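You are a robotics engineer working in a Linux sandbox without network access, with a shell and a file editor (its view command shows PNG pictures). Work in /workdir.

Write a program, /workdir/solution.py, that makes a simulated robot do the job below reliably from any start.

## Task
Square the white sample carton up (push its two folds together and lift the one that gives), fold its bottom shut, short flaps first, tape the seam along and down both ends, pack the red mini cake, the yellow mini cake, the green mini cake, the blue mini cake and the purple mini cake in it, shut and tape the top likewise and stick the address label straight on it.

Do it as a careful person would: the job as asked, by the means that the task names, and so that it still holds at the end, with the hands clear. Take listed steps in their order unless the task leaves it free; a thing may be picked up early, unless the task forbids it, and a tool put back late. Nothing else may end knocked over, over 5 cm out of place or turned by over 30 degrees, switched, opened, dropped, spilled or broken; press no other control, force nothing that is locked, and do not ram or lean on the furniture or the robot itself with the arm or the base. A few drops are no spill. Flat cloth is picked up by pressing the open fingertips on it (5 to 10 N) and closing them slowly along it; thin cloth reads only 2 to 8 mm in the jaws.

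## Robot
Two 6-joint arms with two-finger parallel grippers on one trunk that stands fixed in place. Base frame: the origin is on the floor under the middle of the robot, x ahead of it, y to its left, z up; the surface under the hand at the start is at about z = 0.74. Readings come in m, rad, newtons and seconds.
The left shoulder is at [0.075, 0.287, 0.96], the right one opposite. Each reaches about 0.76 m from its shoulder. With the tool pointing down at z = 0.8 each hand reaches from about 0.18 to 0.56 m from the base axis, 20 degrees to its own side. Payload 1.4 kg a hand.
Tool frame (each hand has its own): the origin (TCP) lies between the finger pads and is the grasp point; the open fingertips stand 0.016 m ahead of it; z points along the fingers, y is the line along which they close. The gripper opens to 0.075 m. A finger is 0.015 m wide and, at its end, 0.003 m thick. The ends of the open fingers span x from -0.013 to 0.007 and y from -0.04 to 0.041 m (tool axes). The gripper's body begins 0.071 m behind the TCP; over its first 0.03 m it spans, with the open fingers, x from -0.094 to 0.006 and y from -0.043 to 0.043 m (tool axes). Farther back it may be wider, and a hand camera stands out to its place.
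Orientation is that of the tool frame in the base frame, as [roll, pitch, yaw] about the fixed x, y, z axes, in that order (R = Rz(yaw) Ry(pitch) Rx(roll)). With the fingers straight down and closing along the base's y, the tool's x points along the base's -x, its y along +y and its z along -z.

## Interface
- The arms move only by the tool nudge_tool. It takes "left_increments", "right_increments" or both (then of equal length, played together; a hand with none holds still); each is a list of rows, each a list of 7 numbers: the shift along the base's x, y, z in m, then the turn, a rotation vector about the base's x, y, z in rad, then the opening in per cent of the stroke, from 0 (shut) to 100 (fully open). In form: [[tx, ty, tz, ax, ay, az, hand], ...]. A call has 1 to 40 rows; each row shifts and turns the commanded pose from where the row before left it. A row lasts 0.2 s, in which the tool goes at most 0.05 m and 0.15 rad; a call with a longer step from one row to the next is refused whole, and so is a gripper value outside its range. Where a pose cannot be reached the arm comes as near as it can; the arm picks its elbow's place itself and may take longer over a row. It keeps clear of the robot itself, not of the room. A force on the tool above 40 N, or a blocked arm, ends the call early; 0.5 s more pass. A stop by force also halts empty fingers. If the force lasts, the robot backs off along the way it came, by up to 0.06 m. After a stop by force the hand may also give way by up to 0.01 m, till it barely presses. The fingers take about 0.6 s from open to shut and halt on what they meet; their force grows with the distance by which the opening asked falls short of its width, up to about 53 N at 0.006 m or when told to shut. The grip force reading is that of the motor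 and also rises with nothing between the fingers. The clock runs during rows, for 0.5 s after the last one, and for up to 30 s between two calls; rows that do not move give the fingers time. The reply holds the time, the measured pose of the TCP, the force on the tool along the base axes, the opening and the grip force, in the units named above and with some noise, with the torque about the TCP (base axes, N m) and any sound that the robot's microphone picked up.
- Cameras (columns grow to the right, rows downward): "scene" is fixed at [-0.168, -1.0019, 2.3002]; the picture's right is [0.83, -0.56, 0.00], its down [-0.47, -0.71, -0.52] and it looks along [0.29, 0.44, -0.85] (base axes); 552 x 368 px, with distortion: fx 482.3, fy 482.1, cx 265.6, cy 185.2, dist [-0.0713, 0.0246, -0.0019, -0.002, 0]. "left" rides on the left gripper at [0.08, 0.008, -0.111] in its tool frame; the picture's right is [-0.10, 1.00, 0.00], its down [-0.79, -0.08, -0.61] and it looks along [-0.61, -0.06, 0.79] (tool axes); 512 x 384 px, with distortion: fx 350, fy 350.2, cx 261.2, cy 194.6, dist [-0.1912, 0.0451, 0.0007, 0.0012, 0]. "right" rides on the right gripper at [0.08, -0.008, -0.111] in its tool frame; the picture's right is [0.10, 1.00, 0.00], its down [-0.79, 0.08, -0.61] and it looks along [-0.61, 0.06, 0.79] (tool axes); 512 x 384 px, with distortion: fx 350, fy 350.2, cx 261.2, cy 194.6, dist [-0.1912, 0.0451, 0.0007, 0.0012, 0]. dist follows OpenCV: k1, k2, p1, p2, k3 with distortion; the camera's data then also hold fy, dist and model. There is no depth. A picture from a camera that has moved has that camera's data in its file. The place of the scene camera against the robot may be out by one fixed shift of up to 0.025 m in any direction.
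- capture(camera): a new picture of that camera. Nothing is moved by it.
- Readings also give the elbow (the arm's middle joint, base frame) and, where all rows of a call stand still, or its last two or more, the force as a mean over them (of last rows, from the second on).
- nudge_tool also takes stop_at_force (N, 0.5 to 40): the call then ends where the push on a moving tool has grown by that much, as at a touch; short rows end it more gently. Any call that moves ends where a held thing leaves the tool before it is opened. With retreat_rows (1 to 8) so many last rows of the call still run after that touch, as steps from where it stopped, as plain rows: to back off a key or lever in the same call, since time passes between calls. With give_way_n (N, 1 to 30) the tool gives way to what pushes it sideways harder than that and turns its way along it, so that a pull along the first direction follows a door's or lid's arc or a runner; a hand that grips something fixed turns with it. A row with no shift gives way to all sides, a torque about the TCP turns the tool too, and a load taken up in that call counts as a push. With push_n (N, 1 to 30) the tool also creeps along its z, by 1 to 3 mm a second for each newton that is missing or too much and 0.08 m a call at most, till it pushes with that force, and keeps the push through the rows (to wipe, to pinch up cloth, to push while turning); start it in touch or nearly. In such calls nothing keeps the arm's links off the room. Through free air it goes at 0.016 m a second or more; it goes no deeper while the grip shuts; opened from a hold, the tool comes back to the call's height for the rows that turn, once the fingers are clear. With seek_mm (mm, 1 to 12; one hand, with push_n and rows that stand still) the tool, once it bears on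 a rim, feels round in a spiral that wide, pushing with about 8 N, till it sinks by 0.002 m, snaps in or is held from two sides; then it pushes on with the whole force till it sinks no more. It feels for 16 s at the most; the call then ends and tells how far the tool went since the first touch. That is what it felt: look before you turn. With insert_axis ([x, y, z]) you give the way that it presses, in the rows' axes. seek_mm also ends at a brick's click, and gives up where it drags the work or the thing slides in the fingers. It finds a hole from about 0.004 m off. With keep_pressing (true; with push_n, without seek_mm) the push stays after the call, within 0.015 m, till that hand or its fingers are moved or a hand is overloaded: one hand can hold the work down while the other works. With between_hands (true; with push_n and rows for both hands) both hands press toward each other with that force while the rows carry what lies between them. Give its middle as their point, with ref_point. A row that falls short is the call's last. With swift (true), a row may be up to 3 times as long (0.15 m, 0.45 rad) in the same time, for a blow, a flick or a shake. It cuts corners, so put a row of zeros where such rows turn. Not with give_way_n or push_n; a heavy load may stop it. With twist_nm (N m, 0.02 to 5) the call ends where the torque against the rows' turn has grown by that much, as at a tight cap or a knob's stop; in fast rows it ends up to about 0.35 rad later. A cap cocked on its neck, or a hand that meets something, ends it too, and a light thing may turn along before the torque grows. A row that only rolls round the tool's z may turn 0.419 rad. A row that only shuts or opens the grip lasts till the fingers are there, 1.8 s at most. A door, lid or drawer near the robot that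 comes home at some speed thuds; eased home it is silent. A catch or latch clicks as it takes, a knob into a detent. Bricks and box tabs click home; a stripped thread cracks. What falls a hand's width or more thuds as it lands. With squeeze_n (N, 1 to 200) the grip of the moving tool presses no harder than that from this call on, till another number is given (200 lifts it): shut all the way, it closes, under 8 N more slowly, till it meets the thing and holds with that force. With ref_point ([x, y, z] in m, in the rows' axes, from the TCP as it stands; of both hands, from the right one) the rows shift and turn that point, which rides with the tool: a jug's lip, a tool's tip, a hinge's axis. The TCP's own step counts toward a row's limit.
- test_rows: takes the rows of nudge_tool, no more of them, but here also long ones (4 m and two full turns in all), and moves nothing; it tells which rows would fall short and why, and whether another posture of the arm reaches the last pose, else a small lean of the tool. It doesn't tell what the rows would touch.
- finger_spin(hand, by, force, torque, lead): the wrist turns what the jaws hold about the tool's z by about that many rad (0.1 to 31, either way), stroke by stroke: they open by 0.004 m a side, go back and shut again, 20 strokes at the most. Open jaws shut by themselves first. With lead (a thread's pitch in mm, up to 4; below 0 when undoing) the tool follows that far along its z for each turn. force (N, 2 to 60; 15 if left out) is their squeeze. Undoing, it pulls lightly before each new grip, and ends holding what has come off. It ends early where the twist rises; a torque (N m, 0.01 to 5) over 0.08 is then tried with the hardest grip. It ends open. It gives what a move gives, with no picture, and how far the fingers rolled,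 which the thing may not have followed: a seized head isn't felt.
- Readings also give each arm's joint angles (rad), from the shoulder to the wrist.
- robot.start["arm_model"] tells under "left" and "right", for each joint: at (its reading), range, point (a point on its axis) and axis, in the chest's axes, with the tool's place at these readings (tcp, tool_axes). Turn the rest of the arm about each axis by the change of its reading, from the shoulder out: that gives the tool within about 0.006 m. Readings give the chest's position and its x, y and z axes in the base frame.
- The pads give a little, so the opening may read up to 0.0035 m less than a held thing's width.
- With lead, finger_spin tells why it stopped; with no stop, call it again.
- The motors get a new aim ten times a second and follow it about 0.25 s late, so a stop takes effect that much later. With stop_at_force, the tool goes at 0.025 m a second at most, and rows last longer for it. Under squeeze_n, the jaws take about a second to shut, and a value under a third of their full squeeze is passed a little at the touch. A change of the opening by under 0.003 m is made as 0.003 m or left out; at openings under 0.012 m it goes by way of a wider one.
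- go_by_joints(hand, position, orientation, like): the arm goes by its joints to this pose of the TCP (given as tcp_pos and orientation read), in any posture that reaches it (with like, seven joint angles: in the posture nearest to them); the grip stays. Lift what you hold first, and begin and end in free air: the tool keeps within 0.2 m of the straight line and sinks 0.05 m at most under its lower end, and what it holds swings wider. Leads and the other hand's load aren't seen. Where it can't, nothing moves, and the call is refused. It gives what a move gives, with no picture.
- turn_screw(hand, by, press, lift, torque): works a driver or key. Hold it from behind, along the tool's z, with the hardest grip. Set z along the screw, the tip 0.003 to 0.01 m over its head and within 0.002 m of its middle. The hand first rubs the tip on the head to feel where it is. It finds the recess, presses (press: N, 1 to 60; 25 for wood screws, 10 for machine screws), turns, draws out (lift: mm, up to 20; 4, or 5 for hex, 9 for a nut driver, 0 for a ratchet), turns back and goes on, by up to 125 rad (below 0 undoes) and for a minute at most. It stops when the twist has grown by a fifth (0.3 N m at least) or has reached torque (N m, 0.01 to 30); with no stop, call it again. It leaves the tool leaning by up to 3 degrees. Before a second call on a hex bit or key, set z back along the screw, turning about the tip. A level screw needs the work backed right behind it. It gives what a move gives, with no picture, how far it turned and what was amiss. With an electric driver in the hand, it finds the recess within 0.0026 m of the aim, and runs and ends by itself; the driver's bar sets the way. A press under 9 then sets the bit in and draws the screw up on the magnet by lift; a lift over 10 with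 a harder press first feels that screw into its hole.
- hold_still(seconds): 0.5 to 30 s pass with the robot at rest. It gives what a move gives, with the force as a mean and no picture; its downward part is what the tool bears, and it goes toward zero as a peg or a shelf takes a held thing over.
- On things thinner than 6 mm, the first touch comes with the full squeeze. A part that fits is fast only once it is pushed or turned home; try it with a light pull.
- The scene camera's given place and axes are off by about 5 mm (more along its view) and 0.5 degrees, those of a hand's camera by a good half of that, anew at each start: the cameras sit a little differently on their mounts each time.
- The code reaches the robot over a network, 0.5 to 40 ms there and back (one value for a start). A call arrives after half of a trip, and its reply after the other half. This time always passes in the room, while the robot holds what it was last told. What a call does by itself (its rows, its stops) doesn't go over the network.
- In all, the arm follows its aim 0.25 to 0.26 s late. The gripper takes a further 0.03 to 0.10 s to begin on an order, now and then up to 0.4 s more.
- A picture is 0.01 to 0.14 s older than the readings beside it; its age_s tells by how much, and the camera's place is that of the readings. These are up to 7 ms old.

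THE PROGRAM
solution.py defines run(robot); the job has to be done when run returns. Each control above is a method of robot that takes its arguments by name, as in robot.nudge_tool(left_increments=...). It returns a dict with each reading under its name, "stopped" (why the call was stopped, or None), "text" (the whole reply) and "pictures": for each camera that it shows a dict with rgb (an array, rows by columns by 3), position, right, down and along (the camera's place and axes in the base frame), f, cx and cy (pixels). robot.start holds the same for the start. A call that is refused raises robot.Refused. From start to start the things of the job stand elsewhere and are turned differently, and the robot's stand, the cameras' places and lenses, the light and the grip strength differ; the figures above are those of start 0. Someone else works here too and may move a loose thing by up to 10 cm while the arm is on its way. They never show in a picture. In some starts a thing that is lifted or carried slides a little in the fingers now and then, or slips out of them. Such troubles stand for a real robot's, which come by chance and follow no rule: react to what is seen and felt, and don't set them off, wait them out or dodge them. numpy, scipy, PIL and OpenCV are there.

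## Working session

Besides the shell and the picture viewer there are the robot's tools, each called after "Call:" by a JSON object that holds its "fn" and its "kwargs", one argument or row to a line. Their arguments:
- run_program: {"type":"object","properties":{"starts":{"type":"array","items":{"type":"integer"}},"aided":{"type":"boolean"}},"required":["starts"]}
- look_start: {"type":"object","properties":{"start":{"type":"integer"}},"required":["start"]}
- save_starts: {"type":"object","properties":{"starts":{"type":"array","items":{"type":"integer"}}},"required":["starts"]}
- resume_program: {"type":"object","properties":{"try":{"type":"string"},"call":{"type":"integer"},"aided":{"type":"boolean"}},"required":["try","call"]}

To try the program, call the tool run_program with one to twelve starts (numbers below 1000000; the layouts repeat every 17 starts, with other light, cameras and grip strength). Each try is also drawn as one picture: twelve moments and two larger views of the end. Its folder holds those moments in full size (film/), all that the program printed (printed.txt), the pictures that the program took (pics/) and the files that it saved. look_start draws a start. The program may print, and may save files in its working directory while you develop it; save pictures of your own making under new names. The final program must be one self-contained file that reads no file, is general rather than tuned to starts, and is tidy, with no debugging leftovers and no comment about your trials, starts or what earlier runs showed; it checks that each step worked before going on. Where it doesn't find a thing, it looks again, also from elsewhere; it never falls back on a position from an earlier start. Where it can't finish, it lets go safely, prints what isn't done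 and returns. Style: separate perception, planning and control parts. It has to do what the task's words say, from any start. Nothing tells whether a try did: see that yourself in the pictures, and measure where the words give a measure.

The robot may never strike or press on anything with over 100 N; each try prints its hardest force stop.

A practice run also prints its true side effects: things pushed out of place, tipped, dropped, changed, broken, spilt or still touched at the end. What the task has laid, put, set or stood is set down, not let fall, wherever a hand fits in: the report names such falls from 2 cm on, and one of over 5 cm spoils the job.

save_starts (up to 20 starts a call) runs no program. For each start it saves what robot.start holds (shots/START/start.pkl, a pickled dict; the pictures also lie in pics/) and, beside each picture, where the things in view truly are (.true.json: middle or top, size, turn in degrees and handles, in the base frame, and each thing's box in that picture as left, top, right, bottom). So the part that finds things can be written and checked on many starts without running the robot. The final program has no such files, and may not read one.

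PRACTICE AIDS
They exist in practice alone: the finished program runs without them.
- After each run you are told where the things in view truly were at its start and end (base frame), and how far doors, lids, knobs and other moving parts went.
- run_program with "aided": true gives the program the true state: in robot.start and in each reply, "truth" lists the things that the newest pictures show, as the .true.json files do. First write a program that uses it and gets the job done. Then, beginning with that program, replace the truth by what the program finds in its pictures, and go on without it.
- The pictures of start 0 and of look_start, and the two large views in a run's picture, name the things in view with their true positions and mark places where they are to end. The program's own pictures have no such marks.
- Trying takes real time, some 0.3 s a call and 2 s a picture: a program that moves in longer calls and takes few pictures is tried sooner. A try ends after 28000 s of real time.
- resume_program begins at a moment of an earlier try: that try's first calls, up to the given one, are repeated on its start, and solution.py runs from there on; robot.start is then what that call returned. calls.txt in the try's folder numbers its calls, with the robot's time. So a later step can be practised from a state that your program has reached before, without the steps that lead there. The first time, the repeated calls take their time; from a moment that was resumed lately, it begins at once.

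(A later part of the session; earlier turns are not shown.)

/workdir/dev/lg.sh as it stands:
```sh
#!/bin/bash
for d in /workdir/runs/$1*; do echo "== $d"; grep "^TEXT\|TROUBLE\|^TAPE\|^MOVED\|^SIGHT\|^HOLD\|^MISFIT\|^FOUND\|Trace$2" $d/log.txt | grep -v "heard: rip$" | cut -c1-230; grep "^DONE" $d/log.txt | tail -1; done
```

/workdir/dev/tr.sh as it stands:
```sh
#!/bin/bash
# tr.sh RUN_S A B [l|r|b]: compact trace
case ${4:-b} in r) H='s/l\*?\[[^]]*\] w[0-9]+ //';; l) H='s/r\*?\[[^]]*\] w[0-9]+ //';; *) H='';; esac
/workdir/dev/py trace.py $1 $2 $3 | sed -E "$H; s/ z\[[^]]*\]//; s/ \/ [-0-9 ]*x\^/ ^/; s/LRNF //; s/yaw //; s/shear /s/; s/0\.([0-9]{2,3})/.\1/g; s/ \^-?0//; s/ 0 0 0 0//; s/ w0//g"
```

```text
truly, at the start (base frame, m): white sample carton middle [0.429, -0.158, 0.742], turned -62.0 degrees; mini cake middle [0.357, 0.211, 0.76], turned 75.0 degrees; white sample carton inside top [0.389, -0.179, 0.828], turned -62.0 degrees; mini cake middle [0.449, 0.257, 0.76], turned 110.0 degrees; mini cake middle [0.302, 0.042, 0.76], turned 172.0 degrees; mini cake middle [0.493, 0.066, 0.76], turned 116.0 degrees; mini cake middle [0.385, 0.06, 0.76], turned -89.0 degrees; address label middle [0.599, 0.064, 0.815], turned -105.0 degrees; white sample carton left bottom flap middle [0.333, -0.169, 0.749], turned to 0.0 degrees (shut 90.0, open 0.0); white sample carton left wall middle [0.412, -0.127, 0.749], turned to 2.0 degrees (shut 90.0, open 0.0); white sample carton front bottom flap middle [0.346, -0.202, 0.742], turned to 0.0 degrees (shut 90.0, open 0.0); white sample carton left top flap middle [0.492, -0.085, 0.749], turned to 0.0 degrees (shut 90.0, open 0.0); white sample carton front top flap middle [0.512, -0.114, 0.742], turned to 0.0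 degrees (shut 90.0, open 0.0); white sample carton back bottom flap middle [0.425, -0.352, 0.752], turned to 0.0 degrees (shut 90.0, open 0.0); white sample carton back wall middle [0.508, -0.308, 0.752], turned to 178.0 degrees (shut 90.0, open 0.0); white sample carton right bottom flap middle [0.445, -0.381, 0.745], turned to -0.0 degrees (shut 90.0, open 0.0)
truly, at the end (base frame, m): white sample carton middle [0.527, -0.173, 0.792], turned -53.0 degrees; address label middle [0.448, -0.21, 0.845], turned -141.0 degrees; white sample carton back top flap middle [0.422, -0.25, 0.843], turned to 90.2 degrees (shut 90.0, open 0.0); white sample carton back wall middle [0.387, -0.276, 0.792], turned to 89.9 degrees (shut 90.0, open 0.0); white sample carton right top flap middle [0.504, -0.288, 0.839], turned to 90.0 degrees (shut 90.0, open 0.0); white sample carton left top flap middle [0.41, -0.161, 0.839], turned to 90.0 degrees (shut 90.0, open 0.0); white sample carton right wall middle [0.529, -0.322, 0.792], turned to 90.1 degrees (shut 90.0, open 0.0); white sample carton front top flap middle [0.492, -0.199, 0.843], turned to 90.3 degrees (shut 90.0, open 0.0)
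truly, parts that move: white sample carton left bottom flap turns from 90 (shut) to 0 (open) degrees: 0 at the start, 0 to 101.6 on the way, 89.7 at the end; white sample carton left wall turns from 90 (shut) to 0 (open) degrees: 2 at the start, 2 to 135 on the way, 90.1 at the end; white sample carton front bottom flap turns from 90 (shut) to 0 (open) degrees: 0 at the start, -53.6 to 90.3 on the way, 90 at the end; white sample carton left top flap turns from 90 (shut) to 0 (open) degrees: 0 at the start, -1.3 to 103.1 on the way, 90 at the end; white sample carton front top flap turns from 90 (shut) to 0 (open) degrees: 0 at the start, -42.5 to 90.3 on the way, 90.3 at the end; white sample carton back bottom flap turns from 90 (shut) to 0 (open) degrees: 0 at the start, -42.5 to 90.3 on the way, 90 at the end; white sample carton back wall turns from 90 (shut) to 0 (open) degrees: 178 at the start, 45 to 178 on the way, 89.9 at the end; white sample carton right bottom flap turns from 90 (shut) to 0 (open) degrees: -0 at the start, -0 to 151.3 on the way, 89.7 at the end
reached end

start 309: the program ran to its end; ended at 1260 s after 702 calls; force stops 0; side effects: none; picture: runs/088_start309/film.png
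truly, at the start (base frame, m): white sample carton middle [0.372, -0.214, 0.742], turned -88.0 degrees; mini cake middle [0.294, 0.19, 0.76], turned 18.0 degrees; white sample carton inside top [0.327, -0.216, 0.828], turned -88.0 degrees; mini cake middle [0.327, 0.031, 0.76], turned -106.0 degrees; mini cake middle [0.42, -0.016, 0.76], turned -171.0 degrees; mini cake middle [0.541, -0.087, 0.76], turned 9.0 degrees; mini cake middle [0.376, 0.221, 0.76], turned -108.0 degrees; address label middle [0.537, 0.071, 0.815], turned -88.0 degrees; white sample carton left bottom flap middle [0.28, -0.183, 0.749], turned to 0.0 degrees (shut 90.0, open 0.0); white sample carton left wall middle [0.37, -0.179, 0.749], turned to 2.0 degrees (shut 90.0, open 0.0); white sample carton front bottom flap middle [0.278, -0.218, 0.742], turned to 0.0 degrees (shut 90.0, open 0.0); white sample carton left top flap middle [0.46, -0.175, 0.749], turned to 0.0 degrees (shut 90.0, open 0.0); white sample carton front top flap middle [0.465, -0.21, 0.742], turned to 0.0 degrees (shut 90.0, open 0.0); label feeder middle [0.563, 0.072, 0.777], turned -88.0 degrees; white sample carton back bottom flap middle [0.285, -0.388, 0.752], turned to 0.0 degrees (shut 90.0, open 0.0); white sample carton back wall middle [0.379, -0.384, 0.752], turned to 178.0 degrees (shut 90.0, open 0.0)
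truly, at the end (base frame, m): white sample carton middle [0.516, -0.17, 0.792], turned -54.0 degrees; address label middle [0.437, -0.209, 0.845], turned -142.0 degrees; white sample carton back top flap middle [0.411, -0.248, 0.843], turned to 90.2 degrees (shut 90.0, open 0.0); white sample carton back wall middle [0.376, -0.273, 0.792], turned to 90.2 degrees (shut 90.0, open 0.0); white sample carton right top flap middle [0.492, -0.285, 0.839], turned to 90.0 degrees (shut 90.0, open 0.0); white sample carton left top flap middle [0.399, -0.158, 0.839], turned to 90.0 degrees (shut 90.0, open 0.0); white sample carton right wall middle [0.518, -0.32, 0.792], turned to 89.8 degrees (shut 90.0, open 0.0); red tape gun middle [0.458, -0.619, 0.769], turned 13.0 degrees; white sample carton front top flap middle [0.481, -0.196, 0.843], turned to 90.2 degrees (shut 90.0, open 0.0)
truly, parts that move: white sample carton left bottom flap turns from 90 (shut) to 0 (open) degrees: 0 at the start, 0 to 101.7 on the way, 89.7 at the end; white sample carton left wall turns from 90 (shut) to 0 (open) degrees: 2 at the start, 2 to 135 on the way, 89.8 at the end; white sample carton front bottom flap turns from 90 (shut) to 0 (open) degrees: 0 at the start, -53 to 90.3 on the way, 90 at the end; white sample carton left top flap turns from 90 (shut) to 0 (open) degrees: 0 at the start, 0 to 99.5 on the way, 90 at the end; white sample carton front top flap turns from 90 (shut) to 0 (open) degrees: 0 at the start, -52.4 to 90.3 on the way, 90.2 at the end; white sample carton back bottom flap turns from 90 (shut) to 0 (open) degrees: 0 at the start, -42.7 to 90.3 on the way, 90 at the end; white sample carton back wall turns from 90 (shut) to 0 (open) degrees: 178 at the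 start, 45 to 178 on the way, 90.2 at the end; white sample carton right bottom flap turns from 90 (shut) to 0 (open) degrees: -0 at the start, -0.3 to 150.4 on the way, 89.7 at the end
reached end

start 310: the program ran to its end; ended at 1315 s after 745 calls; force stops 0; side effects: none; picture: runs/088_start310/film.png
truly, at the start (base frame, m): white sample carton middle [0.49, -0.233, 0.742], turned -90.0 degrees; mini cake middle [0.442, 0.24, 0.76], turned 81.0 degrees; white sample carton inside top [0.446, -0.233, 0.828], turned -90.0 degrees; mini cake middle [0.579, 0.186, 0.76], turned -65.0 degrees; mini cake middle [0.355, -0.013, 0.76], turned 168.0 degrees; mini cake middle [0.531, -0.04, 0.76], turned 149.0 degrees; mini cake middle [0.351, 0.26, 0.76], turned -73.0 degrees; address label middle [0.611, 0.07, 0.815], turned -92.0 degrees; white sample carton left bottom flap middle [0.4, -0.198, 0.749], turned to 0.0 degrees (shut 90.0, open 0.0); white sample carton front bottom flap middle [0.396, -0.233, 0.742], turned to 0.0 degrees (shut 90.0, open 0.0); white sample carton left wall middle [0.49, -0.198, 0.749], turned to 2.0 degrees (shut 90.0, open 0.0); white sample carton left top flap middle [0.58, -0.198, 0.749], turned to 0.0 degrees (shut 90.0, open 0.0); white sample carton back bottom flap middle [0.396, -0.403, 0.752], turned to 0.0 degrees (shut 90.0, open 0.0); white sample carton front top flap middle [0.584, -0.233, 0.742], turned to 0.0 degrees (shut 90.0, open 0.0); white sample carton back wall middle [0.49, -0.403, 0.752], turned to 178.0 degrees (shut 90.0, open 0.0); white sample carton right bottom flap middle [0.4, -0.438, 0.745], turned to -0.0 degrees (shut 90.0, open 0.0)
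truly, at the end (base frame, m): white sample carton middle [0.533, -0.161, 0.792], turned -52.0 degrees; address label middle [0.454, -0.206, 0.845], turned -140.0 degrees; white sample carton back top flap middle [0.431, -0.241, 0.843], turned to 90.2 degrees (shut 90.0, open 0.0); white sample carton back wall middle [0.397, -0.268, 0.792], turned to 90.2 degrees (shut 90.0, open 0.0); white sample carton right top flap middle [0.513, -0.277, 0.839], turned to 90.0 degrees (shut 90.0, open 0.0); white sample carton left top flap middle [0.417, -0.152, 0.839], turned to 90.0 degrees (shut 90.0, open 0.0); red tape gun middle [0.475, -0.618, 0.769], turned 7.0 degrees; white sample carton right wall middle [0.54, -0.311, 0.792], turned to 89.8 degrees (shut 90.0, open 0.0); white sample carton front top flap middle [0.499, -0.188, 0.843], turned to 90.2 degrees (shut 90.0, open 0.0)
truly, parts that move: white sample carton left bottom flap turns from 90 (shut) to 0 (open) degrees: 0 at the start, 0 to 103.9 on the way, 89.7 at the end; white sample carton front bottom flap turns from 90 (shut) to 0 (open) degrees: 0 at the start, -53.3 to 90.3 on the way, 90 at the end; white sample carton left wall turns from 90 (shut) to 0 (open) degrees: 2 at the start, 2 to 135 on the way, 89.8 at the end; white sample carton left top flap turns from 90 (shut) to 0 (open) degrees: 0 at the start, -0.7 to 101.7 on the way, 90 at the end; white sample carton back bottom flap turns from 90 (shut) to 0 (open) degrees: 0 at the start, -42.2 to 90.3 on the way, 90 at the end; white sample carton front top flap turns from 90 (shut) to 0 (open) degrees: 0 at the start, -42.4 to 90.3 on the way, 90.2 at the end; white sample carton back wall turns from 90 (shut) to 0 (open) degrees: 178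 at the start, 45 to 178 on the way, 90.2 at the end; white sample carton right bottom flap turns from 90 (shut) to 0 (open) degrees: -0 at the start, -0 to 150.8 on the way, 89.7 at the end
reached end

start 311: the program ran to its end; ended at 911 s after 523 calls; force stops 0; side effects: none; picture: runs/088_start311/film.png
truly, at the start (base frame, m): mini cake middle [0.39, 0.066, 0.76], turned 1.0 degrees; white sample carton inside top [0.507, -0.232, 0.828], turned -110.0 degrees; mini cake middle [0.657, 0.17, 0.76], turned 126.0 degrees; mini cake middle [0.385, -0.093, 0.76], turned -87.0 degrees; mini cake middle [0.557, 0.041, 0.76], turned -45.0 degrees; mini cake middle [0.519, -0.05, 0.76], turned 107.0 degrees; address label middle [0.673, -0.009, 0.815], turned -82.0 degrees; white sample carton left bottom flap middle [0.476, -0.183, 0.749], turned to 0.0 degrees (shut 90.0, open 0.0); white sample carton front bottom flap middle [0.46, -0.215, 0.742], turned to 0.0 degrees (shut 90.0, open 0.0); white sample carton back bottom flap middle [0.403, -0.375, 0.752], turned to 0.0 degrees (shut 90.0, open 0.0); white sample carton right bottom flap middle [0.395, -0.41, 0.745], turned to -0.0 degrees (shut 90.0, open 0.0); white sample carton left wall middle [0.561, -0.214, 0.749], turned to 2.0 degrees (shut 90.0, open 0.0); white sample carton back wall middle [0.492, -0.407, 0.752], turned to 178.0 degrees (shut 90.0, open 0.0); white sample carton right wall middle [0.48, -0.44, 0.745], turned to 2.0 degrees (shut 90.0, open 0.0); white sample carton left top flap middle [0.645, -0.244, 0.749], turned to 0.0 degrees (shut 90.0, open 0.0); label feeder middle [0.699, -0.005, 0.777], turned -82.0 degrees
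truly, at the end (base frame, m): white sample carton middle [0.373, -0.264, 0.876], turned -52.0 degrees; mini cake middle [0.39, 0.066, 0.76], turned 1.0 degrees; white sample carton inside top [0.441, -0.21, 0.921], turned -52.0 degrees; mini cake middle [0.657, 0.17, 0.76], turned 126.0 degrees; mini cake middle [0.463, 0.05, 0.76], turned -102.0 degrees; mini cake middle [0.39, 0.144, 0.76], turned 122.0 degrees; address label middle [0.673, -0.009, 0.815], turned -82.0 degrees; white sample carton front bottom flap middle [0.399, -0.243, 0.955], turned to 50.5 degrees (shut 90.0, open 0.0); white sample carton left bottom flap middle [0.393, -0.148, 0.925], turned to 87.3 degrees (shut 90.0, open 0.0); white sample carton left wall middle [0.366, -0.114, 0.876], turned to 90.0 degrees (shut 90.0, open 0.0); white sample carton back bottom flap middle [0.484, -0.176, 0.955], turned to 49.1 degrees (shut 90.0, open 0.0); white sample carton right bottom flap middle [0.49, -0.272, 0.925], turned to 87.4 degrees (shut 90.0, open 0.0); white sample carton left top flap middle [0.366, -0.114, 0.787], turned to 0.0 degrees (shut 90.0, open 0.0); white sample carton back wall middle [0.509, -0.156, 0.876], turned to 90.0 degrees (shut 90.0, open 0.0); white sample carton right wall middle [0.517, -0.306, 0.876], turned to 90.0 degrees (shut 90.0, open 0.0); white sample carton front top flap middle [0.373, -0.264, 0.783], turned to 0.1 degrees (shut 90.0, open 0.0)
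truly, parts that move: white sample carton left bottom flap turns from 90 (shut) to 0 (open) degrees: 0 at the start, -1 to 102.2 on the way, 87.3 at the end; white sample carton front bottom flap turns from 90 (shut) to 0 (open) degrees: 0 at the start, -53.1 to 90.3 on the way, 50.5 at the end; white sample carton back bottom flap turns from 90 (shut) to 0 (open) degrees: 0 at the start, -52.8 to 90.3 on the way, 49.1 at the end; white sample carton right bottom flap turns from 90 (shut) to 0 (open) degrees: -0 at the start, -0.4 to 150.5 on the way, 87.4 at the end; white sample carton left wall turns from 90 (shut) to 0 (open) degrees: 2 at the start, 2 to 135 on the way, 90 at the end; white sample carton back wall turns from 90 (shut) to 0 (open) degrees: 178 at the start, 45 to 178 on the way, 90 at the end; white sample carton right wall turns from 90 (shut) to 0 (open) degrees: 2 at the start, 2 to 135 on the way, 90 at the end; white sample carton left top flap turns from 90 (shut) to 0 (open) degrees: 0 at the start, 0 to 0 on the way, 0 at the end
Trouble: an arm was stopped on its way: stopped in row 32 (right hand): the held thing left the tool; the commanded pose is now the measured one.
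Trouble: the gun is not to be found.
Trouble: the gun is not to be found.
Trouble: the gun is not to be found.
Trouble: the gun is not to be found.
Trouble: the gun is not to be found.
reached bottom

start 312: the program ran to its end; ended at 1321 s after 733 calls; force stops 0; side effects: none; picture: runs/088_start312/film.png
truly, at the start (base frame, m): white sample carton middle [0.376, -0.136, 0.742], turned -96.0 degrees; mini cake middle [0.357, 0.289, 0.76], turned 117.0 degrees; white sample carton inside top [0.332, -0.131, 0.828], turned -96.0 degrees; mini cake middle [0.503, 0.012, 0.76], turned -90.0 degrees; mini cake middle [0.316, 0.186, 0.76], turned 63.0 degrees; mini cake middle [0.276, 0.281, 0.76], turned 81.0 degrees; mini cake middle [0.423, 0.139, 0.76], turned 176.0 degrees; address label middle [0.537, 0.115, 0.815], turned -96.0 degrees; white sample carton left bottom flap middle [0.29, -0.092, 0.749], turned to 0.0 degrees (shut 90.0, open 0.0); white sample carton front bottom flap middle [0.283, -0.126, 0.742], turned to 0.0 degrees (shut 90.0, open 0.0); white sample carton left wall middle [0.38, -0.101, 0.749], turned to 2.0 degrees (shut 90.0, open 0.0); white sample carton left top flap middle [0.469, -0.11, 0.749], turned to 0.0 degrees (shut 90.0, open 0.0); white sample carton front top flap middle [0.47, -0.145, 0.742], turned to 0.0 degrees (shut 90.0, open 0.0); white sample carton back bottom flap middle [0.266, -0.295, 0.752], turned to 0.0 degrees (shut 90.0, open 0.0); white sample carton back wall middle [0.36, -0.305, 0.752], turned to 178.0 degrees (shut 90.0, open 0.0); white sample carton back top flap middle [0.453, -0.314, 0.752], turned to 0.0 degrees (shut 90.0, open 0.0)
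truly, at the end (base frame, m): white sample carton middle [0.511, -0.168, 0.792], turned -53.0 degrees; address label middle [0.432, -0.208, 0.845], turned -142.0 degrees; white sample carton back top flap middle [0.406, -0.246, 0.843], turned to 90.2 degrees (shut 90.0, open 0.0); red tape gun middle [0.361, -0.565, 0.769], turned 5.0 degrees; white sample carton back wall middle [0.372, -0.272, 0.792], turned to 90.2 degrees (shut 90.0, open 0.0); white sample carton right top flap middle [0.488, -0.283, 0.839], turned to 90.0 degrees (shut 90.0, open 0.0); white sample carton left top flap middle [0.394, -0.157, 0.839], turned to 90.0 degrees (shut 90.0, open 0.0); white sample carton right wall middle [0.514, -0.318, 0.792], turned to 89.8 degrees (shut 90.0, open 0.0); white sample carton front top flap middle [0.476, -0.194, 0.843], turned to 90.2 degrees (shut 90.0, open 0.0)
truly, parts that move: white sample carton left bottom flap turns from 90 (shut) to 0 (open) degrees: 0 at the start, 0 to 104.1 on the way, 89.7 at the end; white sample carton front bottom flap turns from 90 (shut) to 0 (open) degrees: 0 at the start, -53.1 to 90.3 on the way, 90 at the end; white sample carton left wall turns from 90 (shut) to 0 (open) degrees: 2 at the start, 2 to 135 on the way, 89.8 at the end; white sample carton left top flap turns from 90 (shut) to 0 (open) degrees: 0 at the start, -0.4 to 101.8 on the way, 90 at the end; white sample carton front top flap turns from 90 (shut) to 0 (open) degrees: 0 at the start, -52.5 to 90.3 on the way, 90.2 at the end; white sample carton back bottom flap turns from 90 (shut) to 0 (open) degrees: 0 at the start, -42.7 to 90.3 on the way, 90 at the end; white sample carton back wall turns from 90 (shut) to 0 (open) degrees: 178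 at the start, 45 to 178 on the way, 90.2 at the end; white sample carton back top flap turns from 90 (shut) to 0 (open) degrees: 0 at the start, -53.1 to 90.3 on the way, 90.2 at the end
reached end

start 316: the program ran to its end; ended at 1314 s after 743 calls; force stops 0; side effects: none; picture: runs/088_start316/film.png
truly, at the start (base frame, m): white sample carton middle [0.434, -0.293, 0.742], turned -46.0 degrees; mini cake middle [0.266, 0.2, 0.76], turned 76.0 degrees; white sample carton inside top [0.402, -0.324, 0.828], turned -46.0 degrees; mini cake middle [0.264, 0.007, 0.76], turned 45.0 degrees; mini cake middle [0.364, -0.081, 0.76], turned -24.0 degrees; mini cake middle [0.468, 0.163, 0.76], turned 174.0 degrees; mini cake middle [0.428, 0.062, 0.76], turned -34.0 degrees; address label middle [0.558, 0.041, 0.815], turned -101.0 degrees; white sample carton left wall middle [0.409, -0.268, 0.749], turned to 2.0 degrees (shut 90.0, open 0.0); white sample carton left bottom flap middle [0.345, -0.331, 0.749], turned to 0.0 degrees (shut 90.0, open 0.0); white sample carton left top flap middle [0.474, -0.206, 0.749], turned to 0.0 degrees (shut 90.0, open 0.0); white sample carton front bottom flap middle [0.366, -0.359, 0.742], turned to 0.0 degrees (shut 90.0, open 0.0); white sample carton front top flap middle [0.501, -0.228, 0.742], turned to 0.0 degrees (shut 90.0, open 0.0); label feeder middle [0.584, 0.036, 0.777], turned -101.0 degrees; white sample carton back wall middle [0.552, -0.415, 0.752], turned to 178.0 degrees (shut 90.0, open 0.0); white sample carton back bottom flap middle [0.485, -0.481, 0.752], turned to 0.0 degrees (shut 90.0, open 0.0)
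truly, at the end (base frame, m): white sample carton middle [0.52, -0.162, 0.792], turned -53.0 degrees; address label middle [0.44, -0.203, 0.845], turned -141.0 degrees; white sample carton back top flap middle [0.416, -0.242, 0.843], turned to 90.2 degrees (shut 90.0, open 0.0); white sample carton back wall middle [0.382, -0.268, 0.792], turned to 90.0 degrees (shut 90.0, open 0.0); white sample carton right top flap middle [0.499, -0.278, 0.839], turned to 90.0 degrees (shut 90.0, open 0.0); white sample carton left top flap middle [0.403, -0.153, 0.839], turned to 90.0 degrees (shut 90.0, open 0.0); white sample carton right wall middle [0.525, -0.312, 0.792], turned to 90.0 degrees (shut 90.0, open 0.0); white sample carton front top flap middle [0.485, -0.189, 0.843], turned to 90.2 degrees (shut 90.0, open 0.0); white sample carton left wall middle [0.377, -0.119, 0.792], turned to 90.0 degrees (shut 90.0, open 0.0)
truly, parts that move: white sample carton left wall turns from 90 (shut) to 0 (open) degrees: 2 at the start, 2 to 135 on the way, 90 at the end; white sample carton left bottom flap turns from 90 (shut) to 0 (open) degrees: 0 at the start, -0.1 to 100.3 on the way, 89.7 at the end; white sample carton left top flap turns from 90 (shut) to 0 (open) degrees: 0 at the start, -0.4 to 101 on the way, 90 at the end; white sample carton front bottom flap turns from 90 (shut) to 0 (open) degrees: 0 at the start, -53.3 to 90.3 on the way, 90 at the end; white sample carton front top flap turns from 90 (shut) to 0 (open) degrees: 0 at the start, -52.3 to 90.3 on the way, 90.2 at the end; white sample carton back wall turns from 90 (shut) to 0 (open) degrees: 178 at the start, 45 to 178 on the way, 90 at the end; white sample carton back bottom flap turns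 from 90 (shut) to 0 (open) degrees: 0 at the start, -42.9 to 90.3 on the way, 90 at the end; white sample carton back top flap turns from 90 (shut) to 0 (open) degrees: 0 at the start, -53.1 to 90.3 on the way, 90.2 at the end
reached end

start 318: the program ran to its end; ended at 1738 s after 999 calls; force stops 0; side effects: none; picture: runs/088_start318/film.png
truly, at the start (base frame, m): white sample carton middle [0.446, -0.323, 0.742], turned -95.0 degrees; mini cake middle [0.437, 0.052, 0.76], turned 58.0 degrees; white sample carton inside top [0.402, -0.319, 0.828], turned -95.0 degrees; mini cake middle [0.365, -0.042, 0.76], turned -45.0 degrees; mini cake middle [0.357, -0.129, 0.76], turned -105.0 degrees; mini cake middle [0.522, 0.063, 0.76], turned 106.0 degrees; mini cake middle [0.452, -0.155, 0.76], turned -154.0 degrees; address label middle [0.603, -0.071, 0.815], turned -95.0 degrees; white sample carton left bottom flap middle [0.359, -0.281, 0.749], turned to 0.0 degrees (shut 90.0, open 0.0); white sample carton front bottom flap middle [0.352, -0.315, 0.742], turned to 0.0 degrees (shut 90.0, open 0.0); white sample carton left wall middle [0.449, -0.288, 0.749], turned to 2.0 degrees (shut 90.0, open 0.0); white sample carton left top flap middle [0.539, -0.296, 0.749], turned to 0.0 degrees (shut 90.0, open 0.0); white sample carton back bottom flap middle [0.338, -0.485, 0.752], turned to 0.0 degrees (shut 90.0, open 0.0); white sample carton front top flap middle [0.539, -0.331, 0.742], turned to 0.0 degrees (shut 90.0, open 0.0); white sample carton back wall middle [0.432, -0.492, 0.752], turned to 178.0 degrees (shut 90.0, open 0.0); label feeder middle [0.629, -0.073, 0.777], turned -95.0 degrees
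truly, at the end (base frame, m): white sample carton middle [0.511, -0.18, 0.792], turned -56.0 degrees; address label middle [0.428, -0.212, 0.845], turned -143.0 degrees; white sample carton back top flap middle [0.401, -0.251, 0.843], turned to 90.2 degrees (shut 90.0, open 0.0); white sample carton back wall middle [0.365, -0.275, 0.792], turned to 89.2 degrees (shut 90.0, open 0.0); white sample carton right top flap middle [0.482, -0.293, 0.839], turned to 90.0 degrees (shut 90.0, open 0.0); white sample carton right wall middle [0.505, -0.329, 0.792], turned to 90.8 degrees (shut 90.0, open 0.0); white sample carton left top flap middle [0.394, -0.162, 0.839], turned to 90.0 degrees (shut 90.0, open 0.0); white sample carton front top flap middle [0.475, -0.204, 0.843], turned to 90.2 degrees (shut 90.0, open 0.0)
truly, parts that move: white sample carton left bottom flap turns from 90 (shut) to 0 (open) degrees: 0 at the start, 0 to 100.4 on the way, 89.7 at the end; white sample carton front bottom flap turns from 90 (shut) to 0 (open) degrees: 0 at the start, -52.5 to 90.3 on the way, 90 at the end; white sample carton left wall turns from 90 (shut) to 0 (open) degrees: 2 at the start, 2 to 135 on the way, 90.8 at the end; white sample carton left top flap turns from 90 (shut) to 0 (open) degrees: 0 at the start, -0.1 to 98.6 on the way, 90 at the end; white sample carton back bottom flap turns from 90 (shut) to 0 (open) degrees: 0 at the start, -42.9 to 90.3 on the way, 90 at the end; white sample carton front top flap turns from 90 (shut) to 0 (open) degrees: 0 at the start, -52.7 to 90.3 on the way, 90.2 at the end; white sample carton back wall turns from 90 (shut) to 0 (open) degrees: 178 at the start, 45 to 178 on the way, 89.2 at the end; white sample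 carton back top flap turns from 90 (shut) to 0 (open) degrees: 0 at the start, -52.5 to 90.3 on the way, 90.2 at the end
Trouble: the tape does not run along the seam and down both ends.
Trouble: the yellow cake does not show in the carton.
Trouble: the yellow cake is gone from its place.
Trouble: the label does not show on the carton.
reached end

start 320: the program ran to its end; ended at 442 s after 264 calls; force stops 0; side effects: none; picture: runs/088_start320/film.png
truly, at the start (base frame, m): white sample carton middle [0.502, -0.12, 0.742], turned -71.0 degrees; mini cake middle [0.448, 0.067, 0.76], turned 42.0 degrees; white sample carton inside top [0.46, -0.134, 0.828], turned -71.0 degrees; mini cake middle [0.576, 0.317, 0.76], turned 179.0 degrees; mini cake middle [0.388, 0.172, 0.76], turned -175.0 degrees; mini cake middle [0.41, 0.265, 0.76], turned 33.0 degrees; mini cake middle [0.536, 0.11, 0.76], turned -46.0 degrees; address label middle [0.689, 0.163, 0.815], turned -47.0 degrees; white sample carton left bottom flap middle [0.406, -0.116, 0.749], turned to 0.0 degrees (shut 90.0, open 0.0); white sample carton front bottom flap middle [0.413, -0.15, 0.742], turned to 0.0 degrees (shut 90.0, open 0.0); white sample carton left wall middle [0.491, -0.087, 0.749], turned to 2.0 degrees (shut 90.0, open 0.0); white sample carton back bottom flap middle [0.468, -0.311, 0.752], turned to 0.0 degrees (shut 90.0, open 0.0); white sample carton left top flap middle [0.576, -0.058, 0.749], turned to 0.0 degrees (shut 90.0, open 0.0); white sample carton front top flap middle [0.591, -0.09, 0.742], turned to 0.0 degrees (shut 90.0, open 0.0); white sample carton back wall middle [0.557, -0.281, 0.752], turned to 178.0 degrees (shut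 90.0, open 0.0); label feeder middle [0.708, 0.181, 0.777], turned -47.0 degrees
truly, at the end (base frame, m): white sample carton middle [0.473, -0.006, 0.876], turned -135.0 degrees; white sample carton inside top [0.535, -0.067, 0.921], turned -135.0 degrees; mini cake middle [0.576, 0.317, 0.76], turned 179.0 degrees; mini cake middle [0.388, 0.172, 0.76], turned -175.0 degrees; mini cake middle [0.41, 0.265, 0.76], turned 33.0 degrees; address label middle [0.689, 0.163, 0.815], turned -47.0 degrees; white sample carton right bottom flap middle [0.426, -0.17, 0.966], turned to -9.0 degrees (shut 90.0, open 0.0); white sample carton right wall middle [0.432, -0.166, 0.876], turned to 75.6 degrees (shut 90.0, open 0.0); white sample carton right top flap middle [0.432, -0.166, 0.787], turned to -0.0 degrees (shut 90.0, open 0.0); white sample carton front bottom flap middle [0.473, -0.006, 0.97], turned to 0.3 degrees (shut 90.0, open 0.0); white sample carton back bottom flap middle [0.56, -0.151, 0.97], turned to 6.3 degrees (shut 90.0, open 0.0); white sample carton front top flap middle [0.474, -0.006, 0.783], turned to 1.0 degrees (shut 90.0, open 0.0); red tape gun middle [0.522, -0.559, 0.769], turned 28.0 degrees; white sample carton back wall middle [0.563, -0.154, 0.876], turned to 104.4 degrees (shut 90.0, open 0.0)
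truly, parts that move: white sample carton left bottom flap turns from 90 (shut) to 0 (open) degrees: 0 at the start, -0.1 to 0 on the way, -0.1 at the end; white sample carton front bottom flap turns from 90 (shut) to 0 (open) degrees: 0 at the start, 0 to 0.3 on the way, 0.3 at the end; white sample carton left wall turns from 90 (shut) to 0 (open) degrees: 2 at the start, 2 to 135 on the way, 75.6 at the end; white sample carton back bottom flap turns from 90 (shut) to 0 (open) degrees: 0 at the start, -11.2 to 23.6 on the way, 6.3 at the end; white sample carton left top flap turns from 90 (shut) to 0 (open) degrees: 0 at the start, 0 to 0.7 on the way, 0.7 at the end; white sample carton front top flap turns from 90 (shut) to 0 (open) degrees: 0 at the start, 0 to 1 on the way, 1 at the end; white sample carton back wall turns from 90 (shut) to 0 (open) degrees: 178 at the start, 45 to 178 on the way, 104.4 at the end; white sample carton back top flap turns from 90 (shut) to 0 (open) degrees: 0 at the start, 0 to 8.7 on the way, 0.7 at the end
Trouble: there is no room or reach to look.
Trouble: the right hand has missed the flap.
Trouble: the right hand has missed the flap.
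Trouble: the right hand has missed the flap.
Trouble: the right hand has missed the flap.
Trouble: the right hand has missed the flap.
reached bottom

start 323: the program ran to its end; ended at 1270 s after 718 calls; force stops 0; side effects: none; picture: runs/088_start323/film.png
truly, at the start (base frame, m): white sample carton middle [0.352, -0.234, 0.742], turned -110.0 degrees; mini cake middle [0.302, 0.277, 0.76], turned -38.0 degrees; white sample carton inside top [0.311, -0.218, 0.828], turned -110.0 degrees; mini cake middle [0.262, 0.041, 0.76], turned -45.0 degrees; mini cake middle [0.376, -0.052, 0.76], turned 84.0 degrees; mini cake middle [0.437, 0.163, 0.76], turned -39.0 degrees; mini cake middle [0.333, 0.132, 0.76], turned -127.0 degrees; address label middle [0.555, -0.042, 0.815], turned -113.0 degrees; white sample carton left wall middle [0.365, -0.201, 0.749], turned to 2.0 degrees (shut 90.0, open 0.0); white sample carton left bottom flap middle [0.28, -0.17, 0.749], turned to 0.0 degrees (shut 90.0, open 0.0); white sample carton front bottom flap middle [0.264, -0.201, 0.742], turned to 0.0 degrees (shut 90.0, open 0.0); white sample carton left top flap middle [0.449, -0.232, 0.749], turned to 0.0 degrees (shut 90.0, open 0.0); white sample carton front top flap middle [0.44, -0.267, 0.742], turned to 0.0 degrees (shut 90.0, open 0.0); white sample carton back wall middle [0.293, -0.393, 0.752], turned to 178.0 degrees (shut 90.0, open 0.0); white sample carton back bottom flap middle [0.205, -0.36, 0.752], turned to 0.0 degrees (shut 90.0, open 0.0); white sample carton back top flap middle [0.381, -0.426, 0.752], turned to 0.0 degrees (shut 90.0, open 0.0)
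truly, at the end (base frame, m): white sample carton middle [0.505, -0.177, 0.792], turned -55.0 degrees; address label middle [0.442, -0.199, 0.845], turned -144.0 degrees; white sample carton back top flap middle [0.398, -0.251, 0.843], turned to 90.2 degrees (shut 90.0, open 0.0); white sample carton back wall middle [0.362, -0.275, 0.792], turned to 90.1 degrees (shut 90.0, open 0.0); white sample carton right top flap middle [0.479, -0.291, 0.839], turned to 90.0 degrees (shut 90.0, open 0.0); red tape gun middle [0.4, -0.66, 0.769], turned 3.0 degrees; white sample carton right wall middle [0.503, -0.327, 0.792], turned to 89.9 degrees (shut 90.0, open 0.0); white sample carton left top flap middle [0.389, -0.161, 0.839], turned to 90.0 degrees (shut 90.0, open 0.0); white sample carton front top flap middle [0.47, -0.201, 0.843], turned to 90.3 degrees (shut 90.0, open 0.0)
truly, parts that move: white sample carton left wall turns from 90 (shut) to 0 (open) degrees: 2 at the start, 2 to 135 on the way, 89.9 at the end; white sample carton left bottom flap turns from 90 (shut) to 0 (open) degrees: 0 at the start, 0 to 98.8 on the way, 89.7 at the end; white sample carton front bottom flap turns from 90 (shut) to 0 (open) degrees: 0 at the start, -53.4 to 90.3 on the way, 90 at the end; white sample carton left top flap turns from 90 (shut) to 0 (open) degrees: 0 at the start, -1.2 to 99.3 on the way, 90 at the end; white sample carton front top flap turns from 90 (shut) to 0 (open) degrees: 0 at the start, -52.1 to 90.3 on the way, 90.3 at the end; white sample carton back wall turns from 90 (shut) to 0 (open) degrees: 178 at the start, 45 to 178 on the way, 90.1 at the end; white sample carton back bottom flap turns from 90 (shut) to 0 (open) degrees: 0 at the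 start, -42.6 to 90.3 on the way, 90 at the end; white sample carton back top flap turns from 90 (shut) to 0 (open) degrees: 0 at the start, -52.9 to 90.3 on the way, 90.2 at the end
reached end
```

```bash
cd /workdir/dev; ./lg.sh 088 | grep -v "^FOUND\|^MISFIT\|^HOLD\|^SIGHT" | cut -c1-200
```

```text
== /workdir/runs/088_start305
TEXT 309 heard: rip, rip
TEXT 314 heard: rip, rip
TEXT 326 heard: snap
TAPE 1.00 0.048 0.048 True
TEXT 567 stopped in row 1 (right hand): the held thing left the tool; the commanded pose is now the measured one
TEXT 673 heard: rip, rip
TEXT 674 heard: rip, rip
TEXT 686 heard: snap
TAPE 1.00 0.048 0.048 True
DONE 745 label t=1373 real=2815 cpu=174
== /workdir/runs/088_start306
TEXT 307 heard: rip, rip
TEXT 308 heard: rip, rip
TEXT 320 heard: snap
TAPE 1.01 0.048 0.048 True
TEXT 668 heard: rip, rip
TEXT 669 heard: rip, rip
TEXT 681 heard: snap
TAPE 1.00 0.048 0.048 True
DONE 750 label t=1337 real=2686 cpu=170
== /workdir/runs/088_start307
TEXT 265 heard: rip, rip
TEXT 270 heard: rip, rip
TEXT 282 heard: snap
TAPE 1.00 0.048 0.048 True
TEXT 655 stopped in row 6 (right hand): the held thing left the tool; the commanded pose is now the measured one
TROUBLE 655 an arm was stopped: stopped in row 6 (right hand): the held thing left the tool; the commanded pose is now the measured one < close:292 take_gun:237 lift:97 lift:185 go:135 move:132 confir
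TEXT 715 heard: rip, rip
TEXT 720 heard: rip, rip
TEXT 731 heard: snap, rip, snap, rip
TEXT 735 heard: snap
TAPE 1.00 0.048 0.048 True
DONE 791 label t=1418 real=2793 cpu=185
== /workdir/runs/088_start308
TEXT 153 stopped in row 2 (right hand): the held thing left the tool; the commanded pose is now the measured one
TEXT 258 heard: rip, rip
TEXT 275 heard: snap
TAPE 1.01 0.048 0.048 True
TEXT 624 heard: rip, rip
TEXT 629 heard: rip, rip
TEXT 641 heard: snap
TAPE 1.00 0.048 0.048 True
DONE 699 label t=1256 real=2622 cpu=159
== /workdir/runs/088_start309
TEXT 285 heard: snap
TAPE 1.00 0.048 0.048 True
TEXT 625 heard: rip, rip
TEXT 642 heard: snap
TAPE 1.00 0.048 0.048 True
DONE 701 label t=1256 real=2653 cpu=159
== /workdir/runs/088_start310
TEXT 278 heard: rip, rip
TEXT 291 heard: snap
TAPE 1.00 0.048 0.048 True
TEXT 647 heard: rip, rip
TEXT 664 heard: snap
TAPE 1.00 0.048 0.048 True
DONE 724 label t=1288 real=2654 cpu=157
== /workdir/runs/088_start311
TEXT 272 heard: thud, thud
TEXT 272 stopped in row 32 (right hand): the held thing left the tool; the commanded pose is now the measured one
TROUBLE 272 an arm was stopped on its way: stopped in row 32 (right hand): the held thing left the tool; the commanded pose is now the measured one < close:293 sight_gun:75 sight_gun:300 travel:91
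TROUBLE 320 the gun is not to be found < close:282 stage_gun:246 known:92 look_for:89
TROUBLE 367 the gun is not to be found < close:282 stage_gun:246 known:92 look_for:89
TROUBLE 414 the gun is not to be found < close:282 stage_gun:246 known:92 look_for:89
TROUBLE 461 the gun is not to be found < close:282 stage_gun:246 known:92 look_for:89
TROUBLE 508 the gun is not to be found < close:282 stage_gun:246 known:92 look_for:89
DONE 134 upend t=219 real=560 cpu=67
== /workdir/runs/088_start312
TEXT 271 heard: rip, rip
TEXT 275 heard: rip, rip
TEXT 288 heard: snap
TAPE 1.00 0.048 0.048 True
TEXT 632 heard: rip, rip
TEXT 637 heard: rip, rip
TEXT 649 heard: snap
TAPE 1.00 0.048 0.048 True
DONE 710 label t=1293 real=2662 cpu=164
== /workdir/runs/088_start316
TEXT 299 heard: snap
TAPE 1.01 0.048 0.048 True
TEXT 662 heard: snap
TAPE 1.01 0.048 0.048 True
DONE 722 label t=1288 real=2675 cpu=163
== /workdir/runs/088_start318
TROUBLE 355 the tape does not run along the seam and down both ends < close:294 confirm:21
TEXT 406 heard: rip, rip
TEXT 411 heard: rip, rip
TEXT 423 heard: snap
TAPE 1.00 0.048 0.048 True
TROUBLE 555 the yellow cake does not show in the carton < pack:410 confirm:21
TROUBLE 582 the yellow cake is gone from its place < pack:395 move_cake:221 pick_cake:209 still_there:70 still_there:98 confirm:21
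TEXT 842 heard: rip, rip
TEXT 847 heard: rip, rip
TEXT 859 heard: snap
TAPE 1.01 0.048 0.048 True
TROUBLE 919 the label does not show on the carton < stick_label:463 confirm:21
DONE 976 label t=1710 real=3329 cpu=179
== /workdir/runs/088_start320
TROUBLE 153 there is no room or reach to look < close:284 spread:197 slide_to:276 see_carton:61 see_carton:114 view_from:75 viewpoints:68 plan_view:28 best:82 require:104
Traceback (most recent call last):
Traceback (most recent call last):
TROUBLE 186 the right hand has missed the flap < close:284 spread:197 slide_to:272 pinch:149 confirm:21
Traceback (most recent call last):
Traceback (most recent call last):
TROUBLE 202 the right hand has missed the flap < close:284 spread:197 slide_to:272 pinch:149 confirm:21
Traceback (most recent call last):
Traceback (most recent call last):
TROUBLE 219 the right hand has missed the flap < close:284 spread:197 slide_to:272 pinch:149 confirm:21
Traceback (most recent call last):
Traceback (most recent call last):
TROUBLE 236 the right hand has missed the flap < close:284 spread:197 slide_to:272 pinch:149 confirm:21
Traceback (most recent call last):
Traceback (most recent call last):
TROUBLE 252 the right hand has missed the flap < close:284 spread:197 slide_to:272 pinch:149 confirm:21
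Traceback (most recent call last):
Traceback (most recent call last):
DONE 134 upend t=226 real=561 cpu=65
== /workdir/runs/088_start323
TEXT 266 heard: rip, rip
TEXT 271 heard: rip, rip
TEXT 283 heard: snap
TAPE 1.00 0.048 0.045 True
TEXT 619 heard: rip, rip
TEXT 620 heard: rip, rip
TEXT 632 heard: snap
TAPE 1.00 0.048 0.048 True
DONE 695 label t=1242 real=2597 cpu=152
```

```bash
cd /workdir/dev; export OMP_NUM_THREADS=1 OPENBLAS_NUM_THREADS=1; sed -i 's/grep -v "heard: rip\$"/grep -v "heard: \\(rip, \\)*rip$\\|heard: snap$"/' lg.sh; grep "^SEE\|^TROUBLE\|^DONE\|Cramped\|Failure" ../runs/088_start320/log.txt | sed -n 1,12p | cut -c1-230; ./tr.sh 88_320 103 153 b | cut -c1-150
```

```text
DONE 51 survey t=41 real=244 cpu=38
SEE 78 drag at [ 0.462 -0.236  0.747] yaw -84.7 z[-1.   -0.09  0.  ] shear 86.7 LRNF 0 0 0 0 / 0 0 0 0 off 22 1 5.3 like 0.91 ERR -0 -0 -0.0 z-0 sh-1.3 fl 0 0 0 0
SEE 86 drag at [ 0.452 -0.236  0.745] yaw -86.6 z[-1.   -0.06  0.  ] shear 88.0 LRNF 0 0 0 0 / 0 0 0 0 off 12 1 3.4 like 0.90 ERR -3 1 -0.1 z-3 sh0.0 fl 0 0 0 0
SEE 94 drag at [ 0.452 -0.237  0.747] yaw -87.3 z[-1.   -0.05  0.  ] shear 86.7 LRNF 0 0 0 0 / 0 0 0 0 off 12 0 2.7 like 0.90 ERR 1 1 0.2 z-1 sh-1.3 fl 0 0 0 0
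SEE 98 make_room at [ 0.45  -0.238  0.747] yaw -88.1 z[-1.   -0.03  0.  ] shear 86.7 LRNF 0 0 0 0 / 0 0 0 0 off -2 -1 -0.8 like 0.88 ERR -1 -0 -0.6 z-1 sh-1.3 fl 0 0 0 0
SEE 119 lean_over at [ 0.447 -0.15   0.828] yaw -88.5 z[-1.   -0.03  0.  ] shear -1.3 LRNF 0 0 -16 0 / 0 0 0 0 off -0 1 -0.4 like 0.86 ERR -1 -1 -0.5 z-0 sh-0.1 fl 0 0 -16 -0
SEE 134 stand_up at [ 0.539 -0.178  0.877] yaw -11.2 z[0. 0. 1.] shear 4.0 LRNF 0 2 -46 48 / 0 0 0 0 off 89 42 58.8 like 0.79 ERR 124 39 59.0 z0 sh-5.9 fl 0 3 -46 42
DONE 134 upend t=226 real=561 cpu=65
TROUBLE 153 there is no room or reach to look < close:284 spread:197 slide_to:276 see_carton:61 see_carton:114 view_from:75 viewpoints:68 plan_view:28 best:82 require:104
    raise Cramped("there is no room or reach to %s" % what)
geometry.Cramped: there is no room or reach to look
    raise Cramped("there is no room or reach to %s" % what)
103 l*[440 -26 739] r*[459 -464 740] [.451 -.238 .748] -87.6 s88.0
104 l*[440 -25 738] r*[452 -437 743] [.451 -.232 .748] -87.6 s88.0
105 l*[440 -25 738] r*[456 -437 748] [.452 -.232 .748] -87.3 s88.0
106 l*[439 -29 740] r*[455 -433 750] [.452 -.232 .748] -87.4 s87.9
107 l*[438 -33 743] r*[455 -428 754] [.452 -.231 .75] -87.5 s86.4
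108 l*[438 -33 743] r*[455 -428 756] [.452 -.231 .751] -87.6 s85.7
109 l*[438 -33 743] r*[455 -426 773] [.452 -.23 .759] -87.5 s80.3
110 l*[439 -31 741] r*[451 -400 844] [.45 -.215 .795] -88.1 s53.8
111 l*[440 -28 740] r*[447 -257 914] [.448 -.142 .83] -88.2 s-5.0 ^-1
112 l*[439 89 850] r*[447 -238 909] [.447 -.131 .827] -88.2 s-11.6
113 l[439 89 850] r*[444 -164 853] [.446 -.091 .803] -87.9 s-45.0
114 l[439 89 850] r[444 -164 854] [.446 -.091 .803] -87.9 s-45.0
115 l[439 89 850] r*[449 -261 961] [.448 -.149 .829] -88.0 s-1.4
116 l*[333 4 1012] w75 r*[333 -237 1058] w75 [.448 -.149 .829] -87.9 s-1.2
117 l[332 4 1012] w75 r[333 -237 1058] w75 [.448 -.149 .829] -87.9 s-1.2
120 l*[276 421 1065] w49 r*[298 -151 930] w49 [.448 -.149 .829] -88.0 s-1.2
121 l[276 421 1065] w49 r*[345 -150 910] w49 [.448 -.149 .829] -88.0 s-1.2
122 l[276 421 1065] w49 r*[345 -152 908] w49 [.448 -.149 .829] -88.0 s-1.2
123 l[276 421 1065] w49 r*[352 -152 938] w6 [.447 -.149 .834] -89.1 s-0.1 0 0 0 -11
124 l[276 421 1065] w49 r*[500 -202 976] w3 [.432 -.21 .876] -71.1 s9.7 0 -2 0 24
125 l[276 421 1065] w49 r*[510 -197 972] w50 [.415 -.216 .876] -70.1 s9.9 0 -1 0 6
126 l[276 421 1065] w49 r*[493 -204 1004] w50 [.415 -.216 .876] -70.1 s9.9 0 -1 0 6
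127 l*[332 -32 1032] w75 r*[301 -295 1088] w75 [.415 -.216 .876] -70.2 s9.9 0 -1 0 6
128 l[332 -32 1032] w75 r[300 -296 1088] w75 [.415 -.216 .876] -70.2 s9.9 0 -1 0 6
131 l[332 -32 1032] w75 r*[246 -450 1059] w75 [.415 -.216 .876] -70.2 s9.9 0 -1 0 6
132 l*[260 96 976] w75 r[246 -449 1058] w75 [.415 -.217 .876] -70.2 s9.9 0 -1 0 6
133 l[260 96 976] w75 r[246 -449 1058] w75 [.415 -.217 .876] -70.2 s9.9 0 -1 0 6
135 l*[275 419 1063] w75 r[246 -449 1058] w75 [.415 -.217 .876] -70.1 s9.9 0 -1 0 6
136 l[275 420 1063] w75 r*[497 -338 1000] w35 [.415 -.216 .876] -70.1 s9.9 0 -1 0 6
137 l[275 420 1063] w75 r*[513 -305 983] w35 [.42 -.207 .876] -69.5 s12.0 0 1 0 6
138 l[275 420 1063] w75 r*[513 -303 981] w35 [.432 -.185 .876] -76.0 s14.7 0 -2 0 6
139 l[275 420 1063] w75 r*[512 -302 980] w35 [.431 -.185 .876] -76.2 s14.7 0 -1 0 6
140 l[275 420 1063] w75 r*[502 -308 949] w3 [.457 -.125 .919] -88.1 s12.9 0 -16 0 6 ^-28
141 l[275 420 1063] w75 r*[330 -285 960] w3 [.435 -.13 .919] -134.3 s12.9 0 -17 0 6 ^-25
142 l[275 420 1063] w75 r*[333 -281 964] w3 [.439 -.126 .929] -134.5 s12.9 0 -17 0 6 ^-27
143 l[275 420 1063] w75 r*[336 -281 968] w3 [.441 -.124 .935] -133.8 s12.9 0 -18 0 6 ^-27
144 l[275 420 1063] w75 r*[307 -299 997] w35 [.518 -.08 .876] -134.6 s14.4 0 -9 0 6
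145 l*[330 -32 1032] w75 r*[298 -296 1085] w75 [.518 -.08 .876] -134.7 s14.4 0 -9 0 6
146 l[330 -32 1032] w75 r[298 -296 1085] w75 [.518 -.08 .876] -134.7 s14.4 0 -9 0 6
149 l*[216 -193 1004] w75 r*[193 -462 1056] w75 [.518 -.08 .876] -134.6 s14.4 0 -9 0 6
150 l[215 -194 1003] w75 r[193 -462 1056] w75 [.518 -.08 .876] -134.6 s14.4 0 -9 0 6
153 l*[139 -206 992] w75 r[193 -462 1056] w75 [.518 -.08 .876] -134.6 s14.4 0 -9 0 6
```

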